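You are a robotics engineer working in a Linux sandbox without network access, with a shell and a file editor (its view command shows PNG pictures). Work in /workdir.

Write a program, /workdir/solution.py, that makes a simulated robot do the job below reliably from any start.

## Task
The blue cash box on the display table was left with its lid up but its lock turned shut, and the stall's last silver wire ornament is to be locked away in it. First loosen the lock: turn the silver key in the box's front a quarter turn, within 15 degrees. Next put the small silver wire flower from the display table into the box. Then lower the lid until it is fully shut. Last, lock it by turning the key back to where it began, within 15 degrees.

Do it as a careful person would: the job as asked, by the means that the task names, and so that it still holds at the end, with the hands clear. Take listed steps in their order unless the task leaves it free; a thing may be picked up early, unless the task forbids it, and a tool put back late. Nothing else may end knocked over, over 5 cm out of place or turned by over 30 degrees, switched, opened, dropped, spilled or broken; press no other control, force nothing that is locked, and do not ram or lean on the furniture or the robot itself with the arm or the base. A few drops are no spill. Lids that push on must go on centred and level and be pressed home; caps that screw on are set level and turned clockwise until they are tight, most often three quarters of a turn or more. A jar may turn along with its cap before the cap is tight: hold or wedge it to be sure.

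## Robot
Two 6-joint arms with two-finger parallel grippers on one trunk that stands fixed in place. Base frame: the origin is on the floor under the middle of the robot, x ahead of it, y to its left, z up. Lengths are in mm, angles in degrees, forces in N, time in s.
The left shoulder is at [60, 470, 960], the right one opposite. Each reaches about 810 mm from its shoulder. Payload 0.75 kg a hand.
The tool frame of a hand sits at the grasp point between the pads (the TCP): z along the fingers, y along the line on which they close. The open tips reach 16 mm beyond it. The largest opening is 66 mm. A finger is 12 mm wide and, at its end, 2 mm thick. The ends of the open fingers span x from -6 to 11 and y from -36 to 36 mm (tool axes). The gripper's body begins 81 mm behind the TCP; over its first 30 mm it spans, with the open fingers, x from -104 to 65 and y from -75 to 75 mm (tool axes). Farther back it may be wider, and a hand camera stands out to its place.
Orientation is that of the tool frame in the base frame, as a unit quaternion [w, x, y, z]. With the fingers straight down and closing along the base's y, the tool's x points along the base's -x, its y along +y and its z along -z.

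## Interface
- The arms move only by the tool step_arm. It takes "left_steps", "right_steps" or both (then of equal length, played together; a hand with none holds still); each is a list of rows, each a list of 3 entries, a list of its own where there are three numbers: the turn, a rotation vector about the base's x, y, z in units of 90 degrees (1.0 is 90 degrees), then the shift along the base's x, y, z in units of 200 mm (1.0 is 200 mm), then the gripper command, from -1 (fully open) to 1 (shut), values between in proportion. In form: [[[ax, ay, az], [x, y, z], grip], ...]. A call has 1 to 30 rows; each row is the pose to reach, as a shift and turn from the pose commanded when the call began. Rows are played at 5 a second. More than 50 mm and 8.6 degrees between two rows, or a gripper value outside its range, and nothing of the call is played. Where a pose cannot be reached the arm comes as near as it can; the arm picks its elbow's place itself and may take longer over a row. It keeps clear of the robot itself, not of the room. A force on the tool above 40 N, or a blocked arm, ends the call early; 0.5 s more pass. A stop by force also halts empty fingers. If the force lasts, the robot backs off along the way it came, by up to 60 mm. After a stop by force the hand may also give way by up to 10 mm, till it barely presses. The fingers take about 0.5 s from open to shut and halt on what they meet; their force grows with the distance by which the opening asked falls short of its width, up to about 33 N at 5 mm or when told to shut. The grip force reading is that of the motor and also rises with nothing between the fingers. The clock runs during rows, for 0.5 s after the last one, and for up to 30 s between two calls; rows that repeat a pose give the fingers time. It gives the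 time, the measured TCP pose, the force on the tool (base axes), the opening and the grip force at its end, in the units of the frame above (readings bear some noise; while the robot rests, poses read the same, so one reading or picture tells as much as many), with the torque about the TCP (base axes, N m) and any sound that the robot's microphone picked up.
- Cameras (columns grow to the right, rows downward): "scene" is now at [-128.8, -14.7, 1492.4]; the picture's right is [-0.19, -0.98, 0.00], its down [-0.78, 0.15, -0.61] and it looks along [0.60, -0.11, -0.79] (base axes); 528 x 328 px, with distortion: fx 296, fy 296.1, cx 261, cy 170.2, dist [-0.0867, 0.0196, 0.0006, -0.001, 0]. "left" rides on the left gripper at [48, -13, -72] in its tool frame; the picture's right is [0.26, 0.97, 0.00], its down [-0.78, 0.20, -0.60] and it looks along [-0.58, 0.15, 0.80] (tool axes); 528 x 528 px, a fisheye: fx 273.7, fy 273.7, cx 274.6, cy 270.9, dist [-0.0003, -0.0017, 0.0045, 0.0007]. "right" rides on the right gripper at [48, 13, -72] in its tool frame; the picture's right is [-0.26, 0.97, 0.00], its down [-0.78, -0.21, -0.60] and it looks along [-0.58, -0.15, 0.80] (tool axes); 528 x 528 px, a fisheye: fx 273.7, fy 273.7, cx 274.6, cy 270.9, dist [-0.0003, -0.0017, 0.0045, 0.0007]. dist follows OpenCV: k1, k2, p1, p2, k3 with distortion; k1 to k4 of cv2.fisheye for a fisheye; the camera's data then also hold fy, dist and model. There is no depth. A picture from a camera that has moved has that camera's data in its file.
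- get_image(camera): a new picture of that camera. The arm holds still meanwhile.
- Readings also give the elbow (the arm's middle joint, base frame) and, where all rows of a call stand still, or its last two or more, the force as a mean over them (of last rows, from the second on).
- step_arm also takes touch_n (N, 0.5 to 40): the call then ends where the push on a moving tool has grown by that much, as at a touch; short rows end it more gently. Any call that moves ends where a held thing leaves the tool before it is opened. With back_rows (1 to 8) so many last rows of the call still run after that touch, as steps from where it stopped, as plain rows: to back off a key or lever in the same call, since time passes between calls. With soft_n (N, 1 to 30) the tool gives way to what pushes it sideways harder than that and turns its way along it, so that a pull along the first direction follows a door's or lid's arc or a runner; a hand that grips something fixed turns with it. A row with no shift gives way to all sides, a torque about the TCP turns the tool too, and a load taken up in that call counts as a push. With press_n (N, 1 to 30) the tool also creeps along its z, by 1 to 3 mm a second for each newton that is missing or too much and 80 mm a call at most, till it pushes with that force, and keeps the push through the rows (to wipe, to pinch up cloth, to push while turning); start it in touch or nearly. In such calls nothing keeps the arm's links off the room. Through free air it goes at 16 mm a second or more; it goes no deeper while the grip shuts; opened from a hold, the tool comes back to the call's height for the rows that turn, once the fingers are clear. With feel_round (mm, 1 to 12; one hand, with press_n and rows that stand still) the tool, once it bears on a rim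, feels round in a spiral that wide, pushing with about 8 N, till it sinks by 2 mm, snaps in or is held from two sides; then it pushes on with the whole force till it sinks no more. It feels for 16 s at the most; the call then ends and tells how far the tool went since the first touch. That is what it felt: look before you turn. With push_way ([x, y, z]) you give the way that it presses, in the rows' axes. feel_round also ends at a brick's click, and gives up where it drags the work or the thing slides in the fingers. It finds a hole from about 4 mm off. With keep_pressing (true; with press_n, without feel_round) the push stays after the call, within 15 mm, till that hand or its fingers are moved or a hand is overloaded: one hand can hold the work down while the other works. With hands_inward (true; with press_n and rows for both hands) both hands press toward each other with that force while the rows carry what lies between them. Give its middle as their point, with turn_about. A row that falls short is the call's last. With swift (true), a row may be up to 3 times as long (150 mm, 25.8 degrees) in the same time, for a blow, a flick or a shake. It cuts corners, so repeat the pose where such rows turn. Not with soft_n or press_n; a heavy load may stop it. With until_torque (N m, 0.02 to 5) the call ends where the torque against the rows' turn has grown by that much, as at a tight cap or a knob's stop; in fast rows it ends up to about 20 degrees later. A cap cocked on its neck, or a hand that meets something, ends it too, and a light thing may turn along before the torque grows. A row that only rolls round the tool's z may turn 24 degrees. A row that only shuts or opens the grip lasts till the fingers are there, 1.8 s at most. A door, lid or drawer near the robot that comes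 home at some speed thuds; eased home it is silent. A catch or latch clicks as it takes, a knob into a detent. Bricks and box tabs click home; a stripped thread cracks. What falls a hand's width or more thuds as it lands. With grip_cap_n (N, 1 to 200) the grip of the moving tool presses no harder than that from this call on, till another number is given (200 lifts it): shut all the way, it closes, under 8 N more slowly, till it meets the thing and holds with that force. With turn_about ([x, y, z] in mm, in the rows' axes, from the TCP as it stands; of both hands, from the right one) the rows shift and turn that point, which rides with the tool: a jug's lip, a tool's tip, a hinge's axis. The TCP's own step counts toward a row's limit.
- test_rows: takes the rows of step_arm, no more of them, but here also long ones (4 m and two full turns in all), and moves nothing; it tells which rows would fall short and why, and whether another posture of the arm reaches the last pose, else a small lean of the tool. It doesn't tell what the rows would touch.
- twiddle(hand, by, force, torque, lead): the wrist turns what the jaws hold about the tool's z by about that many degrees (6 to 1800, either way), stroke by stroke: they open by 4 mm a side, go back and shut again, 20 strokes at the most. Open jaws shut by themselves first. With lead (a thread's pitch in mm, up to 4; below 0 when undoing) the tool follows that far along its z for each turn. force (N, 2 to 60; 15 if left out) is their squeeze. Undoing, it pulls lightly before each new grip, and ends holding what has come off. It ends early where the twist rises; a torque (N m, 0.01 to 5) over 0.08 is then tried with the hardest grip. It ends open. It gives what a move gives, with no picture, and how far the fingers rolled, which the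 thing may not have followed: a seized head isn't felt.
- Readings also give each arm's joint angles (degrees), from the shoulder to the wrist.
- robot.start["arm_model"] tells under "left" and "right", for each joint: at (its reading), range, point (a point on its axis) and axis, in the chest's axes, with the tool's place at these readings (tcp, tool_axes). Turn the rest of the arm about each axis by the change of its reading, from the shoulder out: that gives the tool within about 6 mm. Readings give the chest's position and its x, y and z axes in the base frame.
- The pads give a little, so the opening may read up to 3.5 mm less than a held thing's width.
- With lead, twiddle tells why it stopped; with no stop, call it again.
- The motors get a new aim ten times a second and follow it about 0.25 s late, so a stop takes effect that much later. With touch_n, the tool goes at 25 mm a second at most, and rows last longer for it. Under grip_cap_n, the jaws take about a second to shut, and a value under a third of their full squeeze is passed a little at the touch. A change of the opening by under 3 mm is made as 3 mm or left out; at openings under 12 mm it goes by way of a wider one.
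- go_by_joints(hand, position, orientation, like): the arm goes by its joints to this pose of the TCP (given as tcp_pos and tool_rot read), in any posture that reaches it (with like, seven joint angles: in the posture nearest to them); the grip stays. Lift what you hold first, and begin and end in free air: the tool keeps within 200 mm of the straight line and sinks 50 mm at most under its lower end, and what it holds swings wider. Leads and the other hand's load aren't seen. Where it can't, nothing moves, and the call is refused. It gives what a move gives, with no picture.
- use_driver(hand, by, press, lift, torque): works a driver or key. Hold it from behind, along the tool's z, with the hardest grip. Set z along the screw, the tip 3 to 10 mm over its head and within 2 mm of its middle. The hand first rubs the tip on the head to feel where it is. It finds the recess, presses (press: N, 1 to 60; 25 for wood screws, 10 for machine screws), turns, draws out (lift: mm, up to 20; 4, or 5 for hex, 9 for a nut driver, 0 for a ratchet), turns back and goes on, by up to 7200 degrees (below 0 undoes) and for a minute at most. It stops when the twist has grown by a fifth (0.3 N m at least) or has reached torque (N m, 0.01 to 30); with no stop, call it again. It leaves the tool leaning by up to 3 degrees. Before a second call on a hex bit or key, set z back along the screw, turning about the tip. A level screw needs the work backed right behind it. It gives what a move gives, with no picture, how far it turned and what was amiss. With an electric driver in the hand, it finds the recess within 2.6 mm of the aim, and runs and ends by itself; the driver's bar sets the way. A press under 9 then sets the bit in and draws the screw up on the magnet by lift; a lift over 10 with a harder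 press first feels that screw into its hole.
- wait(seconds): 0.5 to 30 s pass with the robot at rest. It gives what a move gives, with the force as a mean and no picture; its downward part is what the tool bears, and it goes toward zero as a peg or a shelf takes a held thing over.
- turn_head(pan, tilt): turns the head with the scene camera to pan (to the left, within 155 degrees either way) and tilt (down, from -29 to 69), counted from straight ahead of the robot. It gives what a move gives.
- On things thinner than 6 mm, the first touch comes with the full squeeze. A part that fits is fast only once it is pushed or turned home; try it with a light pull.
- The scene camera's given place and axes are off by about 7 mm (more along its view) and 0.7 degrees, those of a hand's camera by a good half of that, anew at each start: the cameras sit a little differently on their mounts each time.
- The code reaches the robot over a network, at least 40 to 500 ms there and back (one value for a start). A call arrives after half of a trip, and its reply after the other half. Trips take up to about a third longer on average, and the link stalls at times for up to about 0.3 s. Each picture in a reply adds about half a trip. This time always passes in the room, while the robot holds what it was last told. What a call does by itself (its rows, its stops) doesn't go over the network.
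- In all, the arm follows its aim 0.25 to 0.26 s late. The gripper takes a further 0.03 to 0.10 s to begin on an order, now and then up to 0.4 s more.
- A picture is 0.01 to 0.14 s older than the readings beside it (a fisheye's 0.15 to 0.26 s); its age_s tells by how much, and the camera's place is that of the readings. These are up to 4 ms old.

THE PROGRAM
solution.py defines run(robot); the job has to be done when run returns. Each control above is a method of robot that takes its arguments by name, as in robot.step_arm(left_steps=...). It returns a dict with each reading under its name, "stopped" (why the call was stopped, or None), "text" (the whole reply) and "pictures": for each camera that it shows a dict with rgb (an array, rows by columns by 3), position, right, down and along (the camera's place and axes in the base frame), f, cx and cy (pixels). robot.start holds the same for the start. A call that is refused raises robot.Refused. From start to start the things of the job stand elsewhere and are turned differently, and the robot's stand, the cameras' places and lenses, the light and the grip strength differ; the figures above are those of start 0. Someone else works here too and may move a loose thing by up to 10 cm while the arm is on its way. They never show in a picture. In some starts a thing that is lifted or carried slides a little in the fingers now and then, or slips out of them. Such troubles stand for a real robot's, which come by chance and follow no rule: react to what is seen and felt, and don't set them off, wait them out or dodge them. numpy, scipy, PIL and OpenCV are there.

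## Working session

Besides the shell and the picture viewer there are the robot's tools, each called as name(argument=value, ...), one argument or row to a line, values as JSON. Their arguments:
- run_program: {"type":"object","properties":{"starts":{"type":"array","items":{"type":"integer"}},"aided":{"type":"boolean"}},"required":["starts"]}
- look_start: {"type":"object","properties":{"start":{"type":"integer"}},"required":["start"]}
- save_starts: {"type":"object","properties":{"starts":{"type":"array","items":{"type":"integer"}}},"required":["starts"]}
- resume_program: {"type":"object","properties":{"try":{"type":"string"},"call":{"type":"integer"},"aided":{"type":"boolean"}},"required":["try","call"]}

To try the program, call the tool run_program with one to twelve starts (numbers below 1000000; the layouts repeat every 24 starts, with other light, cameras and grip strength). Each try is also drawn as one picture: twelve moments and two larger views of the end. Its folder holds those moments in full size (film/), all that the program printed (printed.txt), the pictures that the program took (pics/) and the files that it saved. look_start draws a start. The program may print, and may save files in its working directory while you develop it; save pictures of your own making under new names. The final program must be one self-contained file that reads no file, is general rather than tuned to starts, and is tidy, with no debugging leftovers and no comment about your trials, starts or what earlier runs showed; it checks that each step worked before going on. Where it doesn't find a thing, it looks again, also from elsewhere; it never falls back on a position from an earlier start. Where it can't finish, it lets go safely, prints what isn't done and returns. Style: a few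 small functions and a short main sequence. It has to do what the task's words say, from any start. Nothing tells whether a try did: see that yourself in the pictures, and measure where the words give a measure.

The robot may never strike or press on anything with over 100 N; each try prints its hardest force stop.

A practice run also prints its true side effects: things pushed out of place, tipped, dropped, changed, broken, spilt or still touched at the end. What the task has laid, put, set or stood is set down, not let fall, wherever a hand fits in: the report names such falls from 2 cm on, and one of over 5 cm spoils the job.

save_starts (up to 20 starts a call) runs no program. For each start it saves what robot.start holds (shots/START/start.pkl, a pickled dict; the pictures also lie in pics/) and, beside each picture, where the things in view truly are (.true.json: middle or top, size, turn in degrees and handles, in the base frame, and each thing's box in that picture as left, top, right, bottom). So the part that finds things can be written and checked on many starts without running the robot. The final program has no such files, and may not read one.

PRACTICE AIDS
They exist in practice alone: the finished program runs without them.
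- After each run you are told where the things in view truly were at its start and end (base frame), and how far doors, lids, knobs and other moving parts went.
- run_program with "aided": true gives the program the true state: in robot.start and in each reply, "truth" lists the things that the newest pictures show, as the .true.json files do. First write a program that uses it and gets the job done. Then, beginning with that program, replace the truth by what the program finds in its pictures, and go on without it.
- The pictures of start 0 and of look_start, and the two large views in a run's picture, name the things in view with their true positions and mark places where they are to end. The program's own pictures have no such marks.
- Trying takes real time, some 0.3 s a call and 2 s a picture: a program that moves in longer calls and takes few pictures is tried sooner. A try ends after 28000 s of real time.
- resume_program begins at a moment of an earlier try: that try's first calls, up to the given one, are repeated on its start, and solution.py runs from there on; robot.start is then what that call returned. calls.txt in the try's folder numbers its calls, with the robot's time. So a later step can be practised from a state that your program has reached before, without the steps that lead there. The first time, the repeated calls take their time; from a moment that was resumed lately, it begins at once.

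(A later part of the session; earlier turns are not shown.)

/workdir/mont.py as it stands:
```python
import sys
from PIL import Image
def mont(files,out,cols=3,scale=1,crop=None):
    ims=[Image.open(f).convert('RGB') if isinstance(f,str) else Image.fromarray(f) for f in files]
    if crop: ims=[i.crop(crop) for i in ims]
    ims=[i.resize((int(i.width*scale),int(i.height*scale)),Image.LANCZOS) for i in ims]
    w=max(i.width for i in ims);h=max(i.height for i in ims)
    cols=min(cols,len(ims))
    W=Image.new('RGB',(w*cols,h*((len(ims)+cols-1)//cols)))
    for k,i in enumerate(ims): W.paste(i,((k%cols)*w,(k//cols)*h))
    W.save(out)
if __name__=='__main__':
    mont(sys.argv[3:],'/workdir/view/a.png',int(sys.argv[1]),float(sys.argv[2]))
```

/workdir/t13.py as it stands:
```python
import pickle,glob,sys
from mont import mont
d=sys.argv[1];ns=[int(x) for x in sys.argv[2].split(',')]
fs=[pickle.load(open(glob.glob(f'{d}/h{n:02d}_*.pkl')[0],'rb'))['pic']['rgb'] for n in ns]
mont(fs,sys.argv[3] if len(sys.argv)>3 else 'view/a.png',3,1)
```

run_program(
  starts=[1,17],
  aided=true,
)

```text
start 1: the program ran to its end; ended at 106 s after 79 calls; force stops 1, the hardest at 40 N; side effects: none; picture: runs/015_start1/film.png
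truly, at the start (base frame, mm): cash box key middle [481.0, 111.0, 774.0], turned to 0.0 degrees (shut 0.0, open 90.0); wire flower middle [526.0, -170.0, 762.0], turned 5.0 degrees; cash box middle [569.0, 124.0, 768.0], turned -80.0 degrees; cash box lid middle [696.0, 145.0, 874.0], turned to 105.0 degrees (shut 0.0, open 105.0); potted pink roses middle [538.0, -250.0, 814.0], turned -90.0 degrees
truly, at the end (base frame, mm): cash box key middle [480.0, 114.0, 768.0], turned to 89.2 degrees (shut 0.0, open 90.0); wire flower middle [600.0, -224.0, 762.0], turned 1.0 degrees; cash box middle [569.0, 124.0, 768.0], turned -80.0 degrees; cash box lid middle [696.0, 145.0, 874.0], turned to 105.0 degrees (shut 0.0, open 105.0); potted pink roses middle [538.0, -251.0, 814.0], turned -91.0 degrees; black loop flower middle [564.0, -513.0, 836.0], turned -89.0 degrees; contact card bundle middle [562.0, -389.0, 773.0], turned -104.0 degrees; picture sign middle [614.0, -402.0, 826.0], turned -104.0 degrees; business card stand middle [562.0, -389.0, 760.0], turned -104.0 degrees; potted scarlet roses middle [585.0, 409.0, 813.0], turned -90.0 degrees
truly, parts that move: cash box key turns from 0 (shut) to 90 (open) degrees: 0 at the start, 0 to 89.2 on the way, 89.2 at the end; cash box lid turns from 0 (shut) to 105 (open) degrees: 105 at the start, 105 to 105 on the way, 105 at the end; card spinner carousel turns from 0 (shut) to 360 (open) degrees: 0 at the start, 0 to 0 on the way, 0 at the end
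, 0], 'ox lid': [105.0], ' roses': [[585.0, 409.0, 813.0], -90.0, 0]}
    fit [ 1.7 -4.6  1.4 -0.2  0.1 -1.2] 135 0.85
  > find_flower (array([ 615.1, -242.1,  740. ]), np.float64(171.5963724859622))
  > plan_pick (np.int64(-40), 48, 66.0)
  [96.0] r step_arm  box-rel [ -66.6 -302.4  186.4] q [ 41.  43.  60. -38.  77. -85.] w 66.1 0.1 F [-18. -15.  -1.] M [ 0.1 -0.1  0.2]  
  [97.2] r step_arm  box-rel [ -49.7 -299.3  150.4] q [ 41.  45.  63. -42.  69. -80.] w 65.2 0.1 F [-1.  2. 30.] M [-1.   0.6 -0.2]  
  photo 16
    TRUTH {'ox key': [89.2], 'flower': [[600.0, -224.0, 762.0], 1.0, 0], 'sh box': [[569.0, 124.0, 768.0], -80.0, 0], 'ox lid': [105.0], ' roses': [[547.0, -246.0, 816.0], -90.0, 7]}
  > find_flower (array([ 611.1, -228.5,  740. ]), np.float64(174.49298266009788))
  [98.5] r step_arm  box-rel [ -40.6 -296.2  150.1] q [ 41.  46.  61. -43.  67. -80.] w 65.8 0.0 F [18. 15.  3.] M [ 0.1 -0.1  0.2] stopped in row 3 (right hand): the force on the tool passed its limit at 40 N (the readings are from after the stop); the commanded pose is now the measured one ['stops so far: 1, the hardest at 40 N', 'stopped in row 3 (right hand): the force on the tool passed its limit at 40 N (the readings are from after the stop); the commanded pose is now the measured one']
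  [99.6] r step_arm {'grip_cap_n': 200} box-rel [ -40.9 -296.3  150.2] q [ 41.  46.  61. -43.  67. -80.] w 65.8 0.1 F [17. 14.  2.] M [ 0.1 -0.1  0.2]  ['stops so far: 1, the hardest at 40 N']
putting the flower in: the right hand was stopped (stopped in row 3 (right hand): the force on the tool passed its limit at 40 N (the readings are from after the stop); the commanded pose is now the measured one)
  [100.6] l step_arm {'grip_cap_n': 200} box-rel [-260.3  236.5  302.2] q [ 38. -14. 109.   0.  87.  37.] w 65.8 0.1 F [-2.  0. -2.] M [-0.  -0.2  0.1]  ['stops so far: 1, the hardest at 40 N']
  [102.7] r step_arm  box-rel [-222.2 -266.4  254. ] q [ 57.  16.  93. -42.  77. -66.] w 66.1 0.1 F [10. 14. -1.] M [ 0.2 -0.2  0.3]  ['stops so far: 1, the hardest at 40 N']
  [104.8] r go_by_joints  box-rel [-355.7 -353.2  302.9] q [ 38. -14. 108.   0.  87.  37.] w 66.1 0.0 F [11.  9.  4.] M [ 0.2 -0.3  0. ]  ['stops so far: 1, the hardest at 40 N']
  [105.8] r step_arm {'grip_cap_n': 200} box-rel [-356.  -353.3  302.7] q [ 38. -14. 108.   0.  87.  37.] w 66.1 0.1 F [10.  9.  4.] M [ 0.2 -0.3  0. ]  ['stops so far: 1, the hardest at 40 N']
Not done: putting the flower in, shutting the lid, locking the box

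start 17: the program ran to its end; ended at 174 s after 107 calls; force stops 0; side effects: none; picture: runs/015_start17/film.png
truly, at the start (base frame, mm): cash box key middle [502.0, 67.0, 774.0], turned to 0.0 degrees (shut 0.0, open 90.0); wire flower middle [528.0, -153.0, 762.0], turned 118.0 degrees; cash box middle [586.0, 95.0, 768.0], turned -70.0 degrees; cash box lid middle [707.0, 139.0, 874.0], turned to 105.0 degrees (shut 0.0, open 105.0); potted pink roses middle [538.0, -250.0, 814.0], turned -90.0 degrees
truly, at the end (base frame, mm): cash box key middle [504.0, 65.0, 774.0], turned to 0.4 degrees (shut 0.0, open 90.0); cash box middle [588.0, 95.0, 768.0], turned -69.0 degrees; cash box lid middle [584.0, 93.0, 816.0], turned to -0.0 degrees (shut 0.0, open 105.0); potted pink roses middle [538.0, -250.0, 814.0], turned -90.0 degrees; black loop flower middle [563.0, -513.0, 836.0], turned -89.0 degrees; contact card bundle middle [561.0, -389.0, 773.0], turned -104.0 degrees; picture sign middle [614.0, -402.0, 826.0], turned -104.0 degrees; potted scarlet roses middle [585.0, 409.0, 813.0], turned -90.0 degrees; business card stand middle [561.0, -389.0, 760.0], turned -104.0 degrees
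truly, parts that move: cash box key turns from 0 (shut) to 90 (open) degrees: 0 at the start, 0 to 90 on the way, 0.4 at the end; cash box lid turns from 0 (shut) to 105 (open) degrees: 105 at the start, -0 to 105 on the way, -0 at the end; card spinner carousel turns from 0 (shut) to 360 (open) degrees: 0 at the start, 0 to 0 on the way, 0 at the end
'sh box': [[585.0, 95.0, 768.0], -70.0, 0], 'ox lid': [-0.0], ' roses': [[585.0, 409.0, 813.0], -90.0, 0]}
    fit [-5.7  5.6  2.4  4.8 -0.   0.1] 77 0.76
  [150.0] l step_arm  box-rel [-119.8   -0.6   35.7] q [ 60.  58.  66. -58.  61.  23.] w 30.0 0.0 F [ 12. -20. -10.] M [-0.2  0.1 -0.2]  
  [151.1] l step_arm  box-rel [-123.     0.5   38.2] q [ 61.  58.  66. -58.  62.  24.] w 30.0 0.1 F [  9. -14. -10.] M [-0.2  0.1 -0.2]  
  [153.8] l step_arm {'grip_cap_n': 15} box-rel [-123.5    1.7   37.7] q [ 61.  58.  66. -59.  62.  24.] w 8.4 14.7 F [ 11. -21.  -5.] M [ 0.3 -0.1  0.3]  
  [156.9] l step_arm {'until_torque': 0.4} box-rel [-130.8   -0.4   39.5] q [ 61.  57.  66. -56.  62. -44.] w 3.8 15.5 F [-9. 10. -1.] M [-0.1 -0.1 -0.3]  
  [158.2] l step_arm {'until_torque': 0.4} box-rel [-130.4   -0.8   39.6] q [ 61.  57.  66. -56.  62. -52.] w 3.0 14.3 F [-2. -5.  0.] M [ 0.2 -0.1  0.1]  
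  [159.5] l step_arm {'until_torque': 0.4} box-rel [-129.6   -1.7   38.9] q [ 61.  57.  66. -56.  61. -59.] w 2.7 12.8 F [  4. -13.   0.] M [-0.   0.1  0.1]  
  [160.8] l step_arm {'until_torque': 0.4} box-rel [-129.4   -1.4   38.8] q [ 61.  57.  66. -56.  61. -67.] w 2.3 12.4 F [  6. -20.  -1.] M [ 0.1 -0.   0.2]  ['heard: click']
  [162.3] l step_arm {'grip_cap_n': 200} box-rel [-124.3    0.8   39.4] q [ 60.  57.  66. -56.  61. -68.] w 30.4 0.0 F [  5. -11.  -7.] M [-0.1  0.1  0. ]  
  [164.2] l step_arm  box-rel [-154.7    1.1   63.2] q [ 64.  54.  69. -55.  64. -67.] w 30.4 0.0 F [  7. -11.  -8.] M [-0.2 -0.  -0.3]  
  [165.7] l step_arm {'grip_cap_n': 200} box-rel [-155.1    1.4   64. ] q [ 64.  53.  69. -55.  64. -67.] w 66.1 0.1 F [ 10. -18.  -9.] M [ 0.1 -0.   0. ]  
  photo 26
    TRUTH {'ox key': [0.4], 'flower': [[591.0, 6.0, 764.0], -151.0, 0], 'sh box': [[588.0, 95.0, 768.0], -69.0, 0], 'ox lid': [-0.0], ' roses': [[585.0, 409.0, 813.0], -90.0, 0]}
    fit [-0.7 -2.5 -2.1 -0.9  1.3  0.2] 126 0.84
  [168.2] l step_arm  box-rel [-180.     6.6  176.4] q [ 66.  41.  69. -50.  73. -76.] w 66.1 0.1 F [-1.  5. -8.] M [-0.2 -0.1 -0.3]  
  [170.7] l go_by_joints  box-rel [-206.5  288.   304.2] q [ 38. -14. 108.   0.  87.  37.] w 66.1 0.0 F [ 9. -9.  4.] M [-0.2 -0.3 -0. ]  
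  [172.0] l step_arm {'grip_cap_n': 200} box-rel [-206.9  288.5  303.9] q [ 38. -14. 108.   0.  87.  37.] w 66.1 0.1 F [ 10. -10.   4.] M [-0.1 -0.4 -0. ]  
  [173.3] r step_arm {'grip_cap_n': 200} box-rel [-411.6 -273.1  304.8] q [ 38. -15. 109.   0.  87.  37.] w 65.7 0.1 F [2. 1. 1.] M [0. 0. 0.]
```

```bash
cd /workdir && cut -c1-230 runs/015_start1/printed.txt | grep -v "grip_cap_n': 200" | head -150; python3 t13.py runs/015_start1 6,7,8,9,10,11
```

```text
  [1.8] l step_arm  box-rel [ 277.9  299.7 1054.1] q [ 38. -16. 108.   0.  88.  38.] w 66.1 0.1 F [10. -8.  7.] M [0.3 0.3 0.1]  
  [3.9] r step_arm  box-rel [ 278.2 -300.9 1054.5] q [ 38. -16. 108.   0.  88.  37.] w 66.1 0.1 F [10.  8.  5.] M [-0.2  0.2  0. ]  
  locate True (array([576.9, 108.9, 740. ]), np.float64(9.5)) 105.0
  > plan_key ('left', (0, 39))
  [9.6] l go_by_joints  box-rel [-208.3    6.6  140.1] q [ 69.  31.  95. -60.  61. -66.] w 66.1 0.0 F [-6. 14.  4.] M [ 0.2 -0.   0.4]  
  photo 1
    TRUTH {'ox key': [0.0], 'flower': [[526.0, -170.0, 762.0], 5.0, 0], 'sh box': [[569.0, 124.0, 768.0], -80.0, 0], 'ox lid': [105.0], ' roses': [[585.0, 409.0, 813.0], -90.0, 0]}
    fit [ 6.5 17.6 -2.  -0.4  1.   2. ] 155 0.87
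  locate True (array([577. , 108.9, 740. ]), np.float64(9.5)) 105.0
    fit [ 6.5 18.  -1.9 -0.4  1.   1.9] 155 0.87
  [13.3] l step_arm  box-rel [-177.5    5.3   81.2] q [ 65.  38.  99. -68.  53. -55.] w 29.9 0.0 F [ 2. -4.  4.] M [ 0.2 -0.1  0.3]  
  photo 2
    TRUTH {'ox key': [0.0], 'flower': [[526.0, -170.0, 762.0], 5.0, 0], 'sh box': [[569.0, 124.0, 768.0], -80.0, 0], 'ox lid': [105.0], ' roses': [[538.0, -250.0, 814.0], -90.0, 0]}
    fit [ 0.4  4.7 -3.5 -0.6  0.3  1.2] 147 0.91
  [14.5] l step_arm  box-rel [-146.5   -0.1   55. ] q [ 61.  43.  95. -71.  50. -53.] w 29.9 0.0 F [-8. 11.  6.] M [ 0.2 -0.1  0.3]  
  photo 3
    TRUTH {'ox key': [0.0], 'flower': [[526.0, -170.0, 762.0], 5.0, 0], 'sh box': [[569.0, 124.0, 768.0], -80.0, 0], 'ox lid': [105.0], ' roses': [[538.0, -250.0, 814.0], -90.0, 0]}
    fit [-2.9 -0.9  0.9  0.1 -0.2  0.1] 117 0.74
  [15.6] l step_arm  box-rel [-145.    -1.8   54.6] q [ 61.  43.  95. -71.  50. -54.] w 29.9 0.0 F [-0. -0. -9.] M [-0.3  0.2 -0.2]  
  [16.6] l step_arm  box-rel [-122.8    2.6   37.8] q [ 58.  46.  93. -73.  48. -53.] w 29.9 0.0 F [-9. 12.  7.] M [ 0.2 -0.1  0.3]  
  photo 4
    TRUTH {'ox key': [0.0], 'flower': [[526.0, -170.0, 762.0], 5.0, 0], 'sh box': [[569.0, 124.0, 768.0], -80.0, 0], 'ox lid': [105.0], ' roses': [[538.0, -250.0, 814.0], -90.0, 0]}
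    fit [ 0.1 -0.3  1.3 -0.1 -0.   0. ] 91 0.65
  [17.6] l step_arm  box-rel [-123.2   -0.6   36.5] q [ 58.  46.  92. -72.  48. -54.] w 29.9 0.1 F [-7. 14.  6.] M [-0.3  0.1 -0.4]  
  [20.2] l step_arm {'grip_cap_n': 15} box-rel [-123.3   -0.3   35.7] q [ 58.  47.  92. -72.  49. -54.] w 2.3 15.0 F [-7. 14.  5.] M [-0.3  0.  -0.4]  
  [25.0] l step_arm {'until_torque': 0.4} box-rel [-122.4   -2.2   38.5] q [ 58.  47.  90. -71.  50.  10.] w 11.3 16.4 F [-2.  7.  4.] M [-0.2 -0.  -0.6]  
  [26.5] l step_arm {'until_torque': 0.4} box-rel [-122.5   -2.    38.9] q [ 58.  47.  90. -71.  50.  18.] w 11.6 14.4 F [-4.  8.  4.] M [-0.2  0.1 -0.4]  
  [27.5] l step_arm {'until_torque': 0.4} box-rel [-122.3   -1.8   39. ] q [ 58.  47.  90. -71.  51.  26.] w 11.3 14.5 F [-10.  14.   9.] M [-0.2 -0.  -0.4]  
  [28.4] l step_arm {'until_torque': 0.4} box-rel [-122.4   -1.3   39.3] q [ 59.  47.  90. -70.  51.  34.] w 11.0 12.9 F [-10.  16.   7.] M [-0.2  0.  -0.5]  ['heard: click']
  [30.8] l step_arm  box-rel [-153.5   -3.6   62.6] q [ 62.  43.  93. -68.  54.  34.] w 29.9 0.0 F [  9. -14. -11.] M [-0.3  0.1 -0.4]  
  photo 5
    TRUTH {'ox key': [89.2], 'flower': [[526.0, -170.0, 762.0], 5.0, 0], 'sh box': [[569.0, 124.0, 768.0], -80.0, 0], 'ox lid': [105.0], ' roses': [[538.0, -250.0, 814.0], -90.0, 0]}
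    fit [ 0.7  0.1  3.1  0.4  0.3 -0.1] 137 0.83
  [33.6] l step_arm  box-rel [-176.7    0.8  171.3] q [ 66.  28.  95. -60.  62.  22.] w 65.8 0.1 F [ 0.  3. -8.] M [-0.3  0.1 -0.4]  
  [35.6] l go_by_joints  box-rel [-258.3  235.1  303.4] q [ 38. -14. 108.  -0.  87.  38.] w 65.8 0.1 F [10. -9.  4.] M [-0.2 -0.4 -0. ]  
  locate True (array([576.4, 109. , 740. ]), np.float64(9.4)) 105.0
  [41.5] r go_by_joints  box-rel [-144.8 -209.6  192.5] q [  48.   22.   91.  -31.   44. -123.] w 66.1 0.0 F [-11. -12.   0.] M [-0.2  0.2 -0.3]  
  photo 6
    TRUTH {'ox key': [89.2], 'flower': [[526.0, -170.0, 762.0], 5.0, 0], 'sh box': [[569.0, 124.0, 768.0], -80.0, 0], 'ox lid': [105.0], ' roses': [[585.0, 409.0, 813.0], -90.0, 0]}
    fit [ 7.2  7.1 -5.2 -1.2  2.1 -6.1] 130 0.82
  > find_flower (array([ 528.6, -186. ,  740. ]), np.float64(174.4074359139554))
  > plan_pick (np.int64(-40), 42, 66.0)
  [49.7] r step_arm  box-rel [-145.  -225.1  185.3] q [ 55.  42.  65. -44.  84. -72.] w 66.1 0.1 F [-12. -19.  -1.] M [ 0.1 -0.1  0.3]  
  [51.0] r step_arm  box-rel [-146.9 -227.6   96.9] q [ 55.  48.  70. -44.  75. -63.] w 66.1 0.0 F [1. 5. 5.] M [-0.2  0.1 -0.3]  
  photo 7
    TRUTH {'ox key': [89.2], 'flower': [[557.0, -192.0, 762.0], 3.0, 0], 'sh box': [[569.0, 124.0, 768.0], -80.0, 0], 'ox lid': [105.0], ' roses': [[585.0, 409.0, 813.0], -90.0, 0]}
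  > find_flower (array([ 531., -184.,  740.]), np.float64(171.18552768745994))
  [52.2] r step_arm  box-rel [-120.4 -251.7   64.2] q [ 51.  52.  69. -47.  71. -64.] w 66.1 0.0 F [-13. -16.   6.] M [-0.2  0.1 -0.3]  
  photo 8
    TRUTH {'ox key': [89.2], 'flower': [[600.0, -224.0, 762.0], 1.0, 0], 'sh box': [[569.0, 124.0, 768.0], -80.0, 0], 'ox lid': [105.0], ' roses': [[538.0, -250.0, 814.0], -90.0, 0]}
  > find_flower None
putting the flower in: the flower has been moved
  [56.3] r step_arm  box-rel [-213.9 -233.3  178.3] q [ 60.  31.  84. -43.  80. -61.] w 66.1 0.1 F [10. 15. -5.] M [ 0.2 -0.1  0.3]  
  [58.3] r go_by_joints  box-rel [-356.6 -352.8  303.3] q [ 38. -14. 108.  -0.  87.  37.] w 66.1 0.0 F [12. 10.  3.] M [ 0.1 -0.3  0. ]  
  locate True (array([576.4, 109. , 740. ]), np.float64(9.4)) 105.0
  [63.3] r go_by_joints  box-rel [-144.8 -208.7  191.9] q [  48.   22.   90.  -31.   44. -123.] w 66.1 0.0 F [-11. -14.  -1.] M [-0.1  0.1 -0.1]  
  photo 9
    TRUTH {'ox key': [89.2], 'flower': [[600.0, -224.0, 762.0], 1.0, 0], 'sh box': [[569.0, 124.0, 768.0], -80.0, 0], 'ox lid': [105.0], ' roses': [[585.0, 409.0, 813.0], -90.0, 0]}
    fit [ 7.8  8.  -5.1 -1.2  2.  -6.2] 130 0.82
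  > find_flower None
  [64.7] r step_arm  box-rel [-171.8 -265.   205.5] q [  44.   12.  105.  -28.   37. -121.] w 66.1 0.0 F [12. 13. -1.] M [-0.3  0.1 -0. ]  
  photo 10
    TRUTH {'ox key': [89.2], 'flower': [[600.0, -224.0, 762.0], 1.0, 0], 'sh box': [[569.0, 124.0, 768.0], -80.0, 0], 'ox lid': [105.0], ' roses': [[585.0, 409.0, 813.0], -90.0, 0]}
    fit [ 1.9 -5.1  2.  -0.2  0.2 -1.3] 133 0.84
  > find_flower None
  [66.7] r step_arm  box-rel [-104.3 -155.5  191.6] q [  50.   34.   72.  -26.   50. -121.] w 66.1 0.1 F [-13. -18.  -2.] M [ 0.2 -0.2  0.1]  
  photo 11
    TRUTH {'ox key': [89.2], 'flower': [[600.0, -224.0, 762.0], 1.0, 0], 'sh box': [[569.0, 124.0, 768.0], -80.0, 0], 'ox lid': [105.0], ' roses': [[585.0, 409.0, 813.0], -90.0, 0]}
    fit [-13.6   7.6   0.4   0.4   2.5   1.3] 110 0.71
  > find_flower None
  [68.4] r step_arm  box-rel [-201.2 -146.3  244.7] q [  59.   21.   81.  -29.   57. -113.] w 66.1 0.0 F [11. 17.  0.] M [ 0.3 -0.   0.1]  
  [71.1] r go_by_joints  box-rel [-356.3 -353.   303.5] q [ 38. -14. 108.  -0.  87.  37.] w 66.1 0.1 F [10. 10.  3.] M [ 0.2 -0.3  0. ]  
  [75.3] l go_by_joints  box-rel [-69.2 238.7 200. ] q [  21.    0.  121.  -15.   25. -157.] w 65.8 0.0 F [ 1. -2.  7.] M [0.3 0.3 0.1]  
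  photo 12
    TRUTH {'ox key': [89.2], 'flower': [[600.0, -224.0, 762.0], 1.0, 0], 'sh box': [[569.0, 124.0, 768.0], -80.0, 0], 'ox lid': [105.0], ' roses': [[538.0, -250.0, 814.0], -90.0, 0]}
    fit [15.8 13.1  0.4  0.5 -0.7  4.3] 119 0.8
  locate True (array([576.3, 109. , 740. ]), np.float64(9.4)) 105.0
    fit [15.5 12.8  0.7  0.4 -0.6  4.3] 121 0.82
  > find_flower None
  [77.6] l step_arm  box-rel [-48.2 181.  198.9] q [  26.    7.  115.  -22.   26. -142.] w 65.8 0.0 F [-12.   8.  -1.] M [-0.3 -0.2 -0.1]  
  photo 13
    TRUTH {'ox key': [89.2], 'flower': [[600.0, -224.0, 762.0], 1.0, 0], 'sh box': [[569.0, 124.0, 768.0], -80.0, 0], 'ox lid': [105.0], ' roses': [[538.0, -250.0, 814.0], -90.0, 0]}
    fit [-11.5  -3.7   5.2  -1.2   1.3  -0.8] 114 0.77
  > find_flower None
  [79.3] l step_arm  box-rel [-143.2  201.2  248.5] q [  35.  -13.  125.  -25.   36. -134.] w 65.8 0.1 F [11. -6. -1.] M [-0.3 -0.2 -0.1]  
  [82.3] l go_by_joints  box-rel [-260.5  237.1  298.5] q [ 38. -14. 109.   0.  87.  37.] w 65.8 0.1 F [  1.   0. -10.] M [-0.2 -0.4 -0. ]  
putting the flower in: the flower is nowhere to be seen
  locate True (array([576.2, 109. , 740. ]), np.float64(9.4)) 105.0
  [89.2] r go_by_joints  box-rel [-144.9 -209.5  192.3] q [  48.   22.   90.  -31.   44. -123.] w 66.1 0.1 F [-11. -12.   0.] M [-0.2  0.2 -0.2]  
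  photo 14
    TRUTH {'ox key': [89.2], 'flower': [[600.0, -224.0, 762.0], 1.0, 0], 'sh box': [[569.0, 124.0, 768.0], -80.0, 0], 'ox lid': [105.0], ' roses': [[585.0, 409.0, 813.0], -90.0, 0]}
    fit [ 7.7  7.2 -5.8 -1.3  2.  -6.2] 132 0.84
  > find_flower None
  [90.5] r step_arm  box-rel [-169.2 -263.7  205.3] q [  44.   13.  104.  -29.   37. -120.] w 66.1 0.1 F [11. 12. -2.] M [-0.3  0.1 -0.1]  
  photo 15
    TRUTH {'ox key': [89.2], 'flower': [[600.0, -224.0, 762.0], 1.0, 0], 'sh box': [[569.0, 124.0, 768.0], -80.0, 0], 'ox lid': [105.0], ' roses': [[585.0, 409.0, 813.0], -90.0, 0]}
    fit [ 1.7 -4.6  1.4 -0.2  0.1 -1.2] 135 0.85
  > find_flower (array([ 615.1, -242.1,  740. ]), np.float64(171.5963724859622))
  > plan_pick (np.int64(-40), 48, 66.0)
  [96.0] r step_arm  box-rel [ -66.6 -302.4  186.4] q [ 41.  43.  60. -38.  77. -85.] w 66.1 0.1 F [-18. -15.  -1.] M [ 0.1 -0.1  0.2]  
  [97.2] r step_arm  box-rel [ -49.7 -299.3  150.4] q [ 41.  45.  63. -42.  69. -80.] w 65.2 0.1 F [-1.  2. 30.] M [-1.   0.6 -0.2]  
  photo 16
    TRUTH {'ox key': [89.2], 'flower': [[600.0, -224.0, 762.0], 1.0, 0], 'sh box': [[569.0, 124.0, 768.0], -80.0, 0], 'ox lid': [105.0], ' roses': [[547.0, -246.0, 816.0], -90.0, 7]}
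  > find_flower (array([ 611.1, -228.5,  740. ]), np.float64(174.49298266009788))
  [98.5] r step_arm  box-rel [ -40.6 -296.2  150.1] q [ 41.  46.  61. -43.  67. -80.] w 65.8 0.0 F [18. 15.  3.] M [ 0.1 -0.1  0.2] stopped in row 3 (right hand): the force on the tool passed its limit at 40 N (the readings are fr
putting the flower in: the right hand was stopped (stopped in row 3 (right hand): the force on the tool passed its limit at 40 N (the readings are from after the stop); the commanded pose is now the measured one)
  [102.7] r step_arm  box-rel [-222.2 -266.4  254. ] q [ 57.  16.  93. -42.  77. -66.] w 66.1 0.1 F [10. 14. -1.] M [ 0.2 -0.2  0.3]  ['stops so far: 1, the hardest at 40 N']
  [104.8] r go_by_joints  box-rel [-355.7 -353.2  302.9] q [ 38. -14. 108.   0.  87.  37.] w 66.1 0.0 F [11.  9.  4.] M [ 0.2 -0.3  0. ]  ['stops so far: 1, the hardest at 40 N']
Not done: putting the flower in, shutting the lid, locking the box
```

View /workdir/view/a.png

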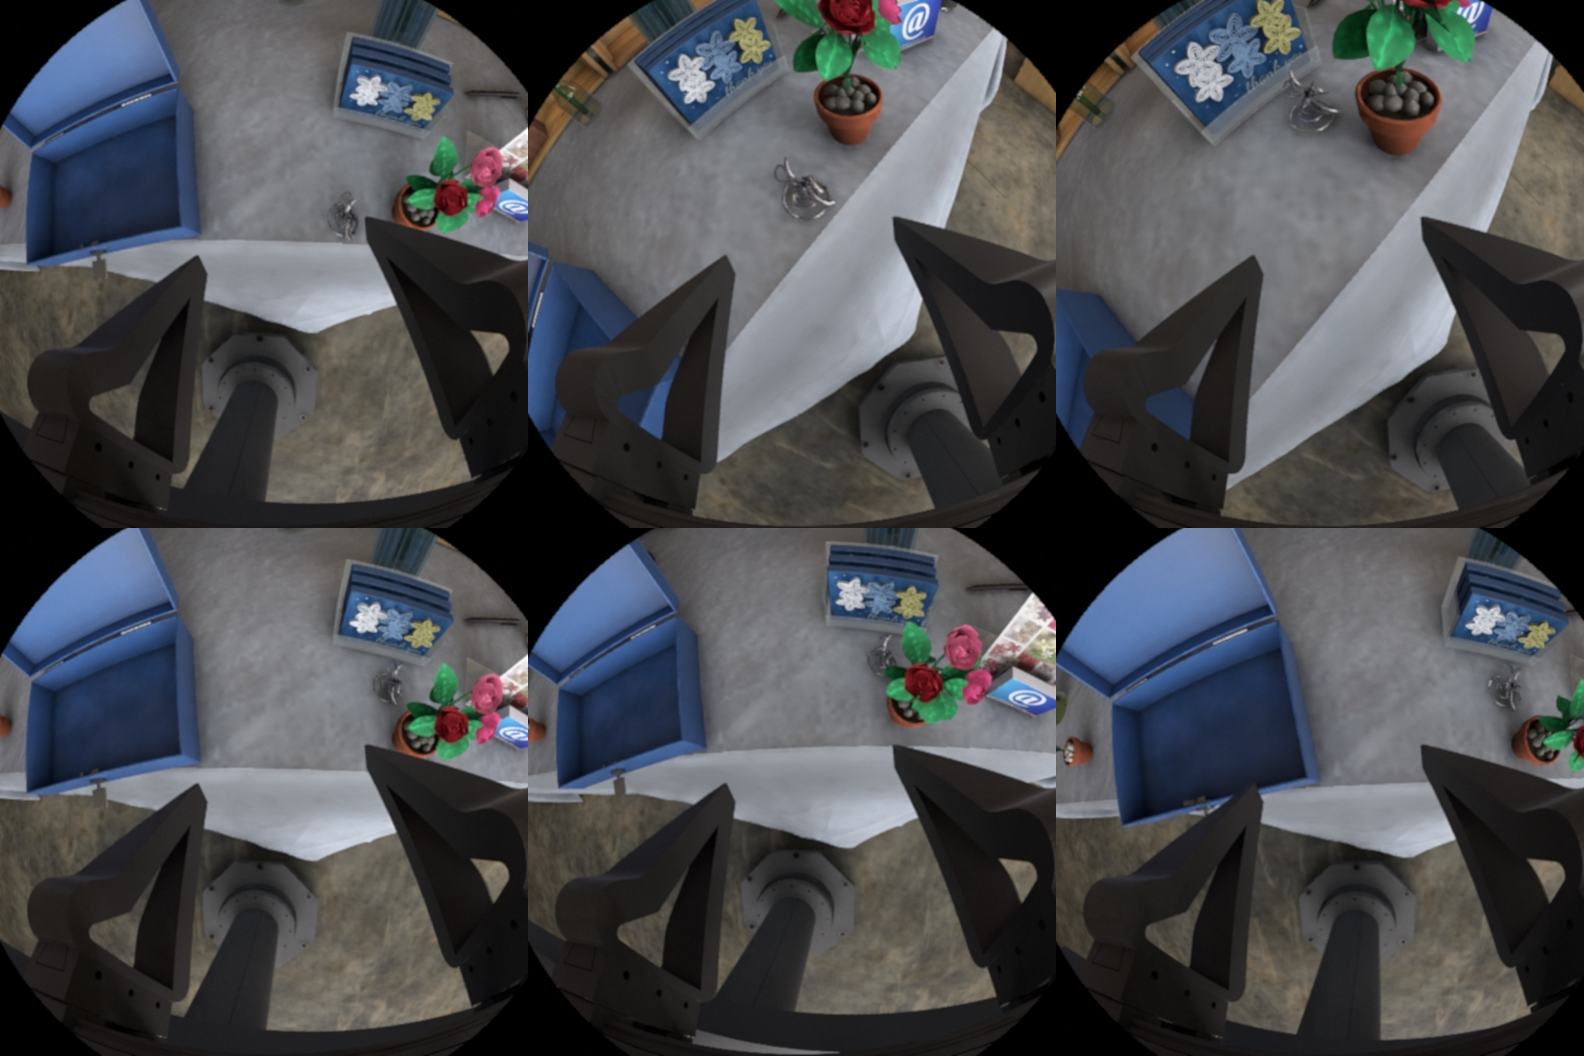

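```bash
cd /workdir; cut -c1-200 runs/015_start17/printed.txt | grep -v "grip_cap_n': 200" | sed -n '38,125p' | sed "s/'sh box.*'ox lid'/lid/; s/, ' roses.*//"; python3 t13.py runs/015_start17 10,12,13,14,17,18,19,21,22
```

```text
  > plan_pick (np.int64(-32), 42, np.float64(51.816590988620916))
  [57.2] r step_arm  box-rel [-192.2 -154.5  185.8] q [ 58.  37.  74. -52.  76. -77.] w 66.1 0.1 F [ -8. -16.   0.] M [0.3 0.1 0.3]  
  [58.7] r step_arm  box-rel [-195.9 -159.2   98.2] q [ 57.  45.  78. -54.  69. -68.] w 66.1 0.0 F [-0.  3.  4.] M [-0.2  0.1 -0.3]  
  photo 7
    TRUTH {'ox key': [88.9], 'flower': [[528.0, -153.0, 762.0], 118.0, 0], lid: [105.0]
  > find_flower (array([ 510.3, -153.9,  740. ]), np.float64(143.5815144896914))
  [60.7] r step_arm  box-rel [-169.8 -180.8   63.2] q [ 54.  50.  75. -56.  64. -67.] w 66.1 0.1 F [-10. -12.   5.] M [-0.3  0.  -0.3]  
  photo 8
    TRUTH {'ox key': [88.9], 'flower': [[528.0, -153.0, 762.0], 118.0, 0], lid: [105.0]
  > find_flower (array([ 510.9, -154.1,  740. ]), np.float64(142.3118279516008))
  [64.5] r step_arm  box-rel [-151.5 -206.8   37. ] q [ 50.  54.  74. -58.  61. -66.] w 52.1 0.1 F [-10. -10.   6.] M [-0.2  0.  -0.3]  
  [65.5] r step_arm  box-rel [-149.6 -208.2   35.8] q [ 50.  54.  74. -59.  60. -66.] w 52.1 0.1 F [-11. -10.   7.] M [-0.3  0.1 -0.3]  
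  photo 9
    TRUTH {'ox key': [88.9], 'flower': [[528.0, -153.0, 762.0], 118.0, 0], lid: [105.0]
  [69.8] r step_arm {'grip_cap_n': 12} box-rel [-147.4 -207.5   35.2] q [ 50.  54.  74. -59.  60. -66.] w 7.6 15.9 F [-6. -6.  4.] M [ 0.1 -0.1  0.2]  
  [71.7] r step_arm  box-rel [-148.7 -207.2  108.2] q [ 50.  45.  74. -55.  64. -74.] w 7.6 15.7 F [-0. -1. -8.] M [ 0.3 -0.1  0.4]  
  > plan_release (array([563.2,   4.3, 781.9]), np.float64(25.08873605038896), np.float64(48.329672053531525), np.float64(1.0))
  [76.7] r step_arm  box-rel [-61.8 -85.2 142. ] q [  46.   50.   53.  -19.   40. -150.] w 7.6 15.3 F [-17. -18.   1.] M [ 0.2 -0.2  0.1]  
  photo 10
    TRUTH {'ox key': [88.9], 'flower': [[570.0, -1.0, 868.0], -154.0, 9], lid: [105.0]
    fit [-0.8 -0.8 -3.6 -0.  -1.1  0.1] 69 0.97
  [78.8] r step_arm  box-rel [-43.9 -83.3 102.7] q [  46.   58.   48.  -22.   37. -149.] w 7.6 15.3 F [-16. -16.   5.] M [-0.3  0.4 -0.2]  
  photo 11
    TRUTH {'ox key': [88.9], 'flower': [[590.0, 8.0, 827.0], -154.0, 7], lid: [105.0]
    fit [-0.3  0.6  1.7  0.1  0.5 -0. ] 56 0.98
  [80.8] r step_arm  box-rel [-41.1 -82.6 105.5] q [  46.   58.   46.  -22.   38. -149.] w 7.6 15.1 F [-18. -21.   2.] M [ 0.3 -0.3  0.2]  
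  [83.0] r step_arm  box-rel [-43.8 -81.9  43.9] q [  46.   64.   46.  -26.   33. -145.] w 7.6 15.1 F [-14. -15.   5.] M [-0.3  0.3 -0.2]  
  [84.1] r step_arm  box-rel [-41.4 -82.3  44.3] q [  46.   64.   47.  -26.   32. -145.] w 7.6 15.0 F [5. 6. 3.] M [-0.4  0.3 -0.2]  
  [85.2] r step_arm  box-rel [-42.8 -82.7  41.5] q [  46.   64.   47.  -25.   32. -145.] w 7.6 15.4 F [-0.  0.  3.] M [ 0.1  0.1 -0. ]  
  photo 12
    TRUTH {'ox key': [89.0], 'flower': [[589.0, 9.0, 767.0], -154.0, 7], lid: [105.0]
  [89.3] r step_arm  box-rel [-41.9 -84.6 100.1] q [  46.   59.   46.  -21.   39. -150.] w 17.5 0.0 F [-1. -0. -7.] M [ 0.2 -0.3  0.1]  
  photo 13
    TRUTH {'ox key': [89.1], 'flower': [[587.0, 7.0, 764.0], -152.0, 0], lid: [105.0]
    fit [1.6 1.  2.1 0.1 0.2 0.2] 56 0.76
  [95.5] r step_arm  box-rel [-190.6  -28.9  219.3] q [  60.   28.   79.  -34.   42. -128.] w 65.7 0.1 F [10. 15. -2.] M [ 0.4 -0.1  0.2]  
  [98.7] r go_by_joints  box-rel [-408.4 -272.2  302.9] q [ 38. -14. 108.  -0.  87.  37.] w 65.7 0.0 F [10.  9.  4.] M [ 0.2 -0.4  0. ]  
  locate True (array([575. ,  96.5, 740. ]), np.float64(19.7)) 105.0
  > plan_lid (95, -20, 55)
  [103.7] l go_by_joints  box-rel [ 84.2 113.7 279.2] q [ 28.  31.  58. -18.  62. -28.] w 66.1 0.1 F [-21.  11.  -6.] M [0.1 0.4 0.1]  
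  [104.8] l step_arm  box-rel [ 94.5 112.2 283.3] q [ 28.  32.  58. -18.  60. -30.] w 66.1 0.0 F [-22.  11.  -6.] M [0.1 0.3 0.1]  
  photo 14
    TRUTH {'ox key': [89.1], 'flower': [[587.0, 7.0, 764.0], -152.0, 0], lid: [105.0]
    fit [ 4.8  1.  -3.2  1.1  2.   3. ] 104 0.75
  [107.0] l step_arm  box-rel [119.  101.4 242. ] q [ 27.  38.  55. -18.  54. -25.] w 66.1 0.1 F [-15.   6.   0.] M [0.1 0.4 0.1]  
  photo 15
    TRUTH {'ox key': [89.1], 'flower': [[587.0, 7.0, 764.0], -152.0, 0], lid: [105.0]
    fit [-1.3 -4.5 -2.6 -1.8 -0.5 -0.5] 83 0.66
  [109.0] l step_arm  box-rel [120.4 101.3 240.4] q [ 26.  40.  52. -15.  56. -29.] w 66.1 0.0 F [-26.  12.  -6.] M [-0.1 -0.3 -0.1]  
  [110.7] l step_arm  box-rel [147.8  90.9 198.7] q [ 24.  49.  43. -14.  55. -31.] w 66.1 0.1 F [-30.  13.  -5.] M [-0.1 -0.3 -0.1]  
  photo 16
    TRUTH {'ox key': [89.1], 'flower': [[587.0, 7.0, 764.0], -152.0, 0], lid: [105.0]
  [117.2] l step_arm  box-rel [-65.2  31.4 103.9] q [ 55.  46.  81. -75.  56.  31.] w 66.1 0.1 F [-10.  17.   3.] M [-0.3  0.2 -0.2]  
  photo 17
    TRUTH {'ox key': [89.3], 'flower': [[587.0, 7.0, 764.0], -152.0, 0], lid: [8.5]
  [119.9] l step_arm  box-rel [-86.9  26.1  99.4] q [ 58.  47.  80. -73.  59.  32.] w 66.1 0.1 F [-7. 17.  4.] M [-0.1  0.1 -0.3]  
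  photo 18
    TRUTH {'ox key': [89.4], 'flower': [[587.0, 7.0, 764.0], -152.0, 0], lid: [4.5]
  [122.3] l step_arm  box-rel [-92.4  22.7  86.2] q [ 59.  49.  80. -74.  59.  34.] w 66.1 0.0 F [-8. 14.  5.] M [ 0.2 -0.1  0.3]  
  photo 19
    TRUTH {'ox key': [89.5], 'flower': [[587.0, 7.0, 764.0], -152.0, 0], lid: [-0.0]
  [125.3] l step_arm  box-rel [-122.7   23.3   87.3] q [ 62.  48.  82. -73.  61.  36.] w 66.1 0.0 F [ 10. -16. -10.] M [-0.1  0.1 -0.4]  
  photo 20
    TRUTH {'ox key': [89.5], 'flower': [[587.0, 7.0, 764.0], -152.0, 0], lid: [-0.0]
  [127.2] l step_arm  box-rel [-164.8   27.2  114.2] q [ 67.  43.  85. -70.  65.  36.] w 66.1 0.1 F [  8. -16.  -8.] M [-0.2  0.1 -0.3]  
  photo 21
    TRUTH {'ox key': [89.5], 'flower': [[587.0, 7.0, 764.0], -152.0, 0], lid: [-0.0]
    fit [-3.   4.9 -5.1 -2.6 -0.1 -1.8] 141 0.76
  [129.8] l step_arm  box-rel [-176.8   21.5  228.8] q [ 68.  33.  81. -64.  72.  22.] w 66.1 0.1 F [-0.  3. -7.] M [-0.1 -0.  -0.3]  
  [132.1] l go_by_joints  box-rel [-207.4  287.6  304.1] q [ 38. -14. 108.  -0.  87.  37.] w 66.1 0.1 F [10. -9.  4.] M [-0.1 -0.3 -0. ]  
  locate True (array([574.7,  96.6, 740. ]), np.float64(19.8)) 0.0
  > plan_key ('left', (0, 39))
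  [138.5] l go_by_joints  box-rel [-207.7    6.   137.5] q [ 71.  45.  70. -53.  76.  19.] w 66.1 0.0 F [-7. 21.  2.] M [0.1 0.1 0.3]  
  photo 22
    TRUTH {'ox key': [89.5], 'flower': [[587.0, 7.0, 764.0], -152.0, 0], lid: [-0.0]
    fit [  3.   -0.  -10.8  -3.4   1.    0.8] 183 0.82
  [142.4] l step_arm  box-rel [-178.4    5.6   80.9] q [ 66.  50.  72. -54.  66.  23.] w 30.0 0.2 F [-9. 19.  5.] M [0.2 0.1 0.2]  
  photo 23
    TRUTH {'ox key': [89.5], 'flower': [[587.0, 7.0, 764.0], -152.0, 0], lid: [-0.0]
    fit [-0.8 -0.4  2.8  0.  -0.2  0.5] 135 0.73
  [144.5] l step_arm  box-rel [-145.8   -0.3   55.8] q [ 62.  54.  69. -55.  62.  23.] w 30.0 0.1 F [-10.  16.   6.] M [0.1 0.1 0.3]  
  photo 24
    TRUTH {'ox key': [89.5], 'flower': [[587.0, 7.0, 764.0], -152.0, 0], lid: [-0.0]
    fit [ 7.5 -4.2 -2.9 -3.  -0.1  0.2] 109 0.63
  [146.6] l step_arm  box-rel [-147.2   -0.5   54.4] q [ 62.  55.  65. -52.  62.  19.] w 30.0 0.1 F [-12.  21.   5.] M [-0.2 -0.1 -0.3]  
  [148.1] l step_arm  box-rel [-121.9   -1.7   36.3] q [ 59.  58.  62. -52.  61.  18.] w 30.0 0.1 F [-14.  19.   7.] M [0.2 0.1 0.3]  
  photo 25
    TRUTH {'ox key': [89.5], 'flower': [[587.0, 7.0, 764.0], -152.0, 0], lid: [-0.0]
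```

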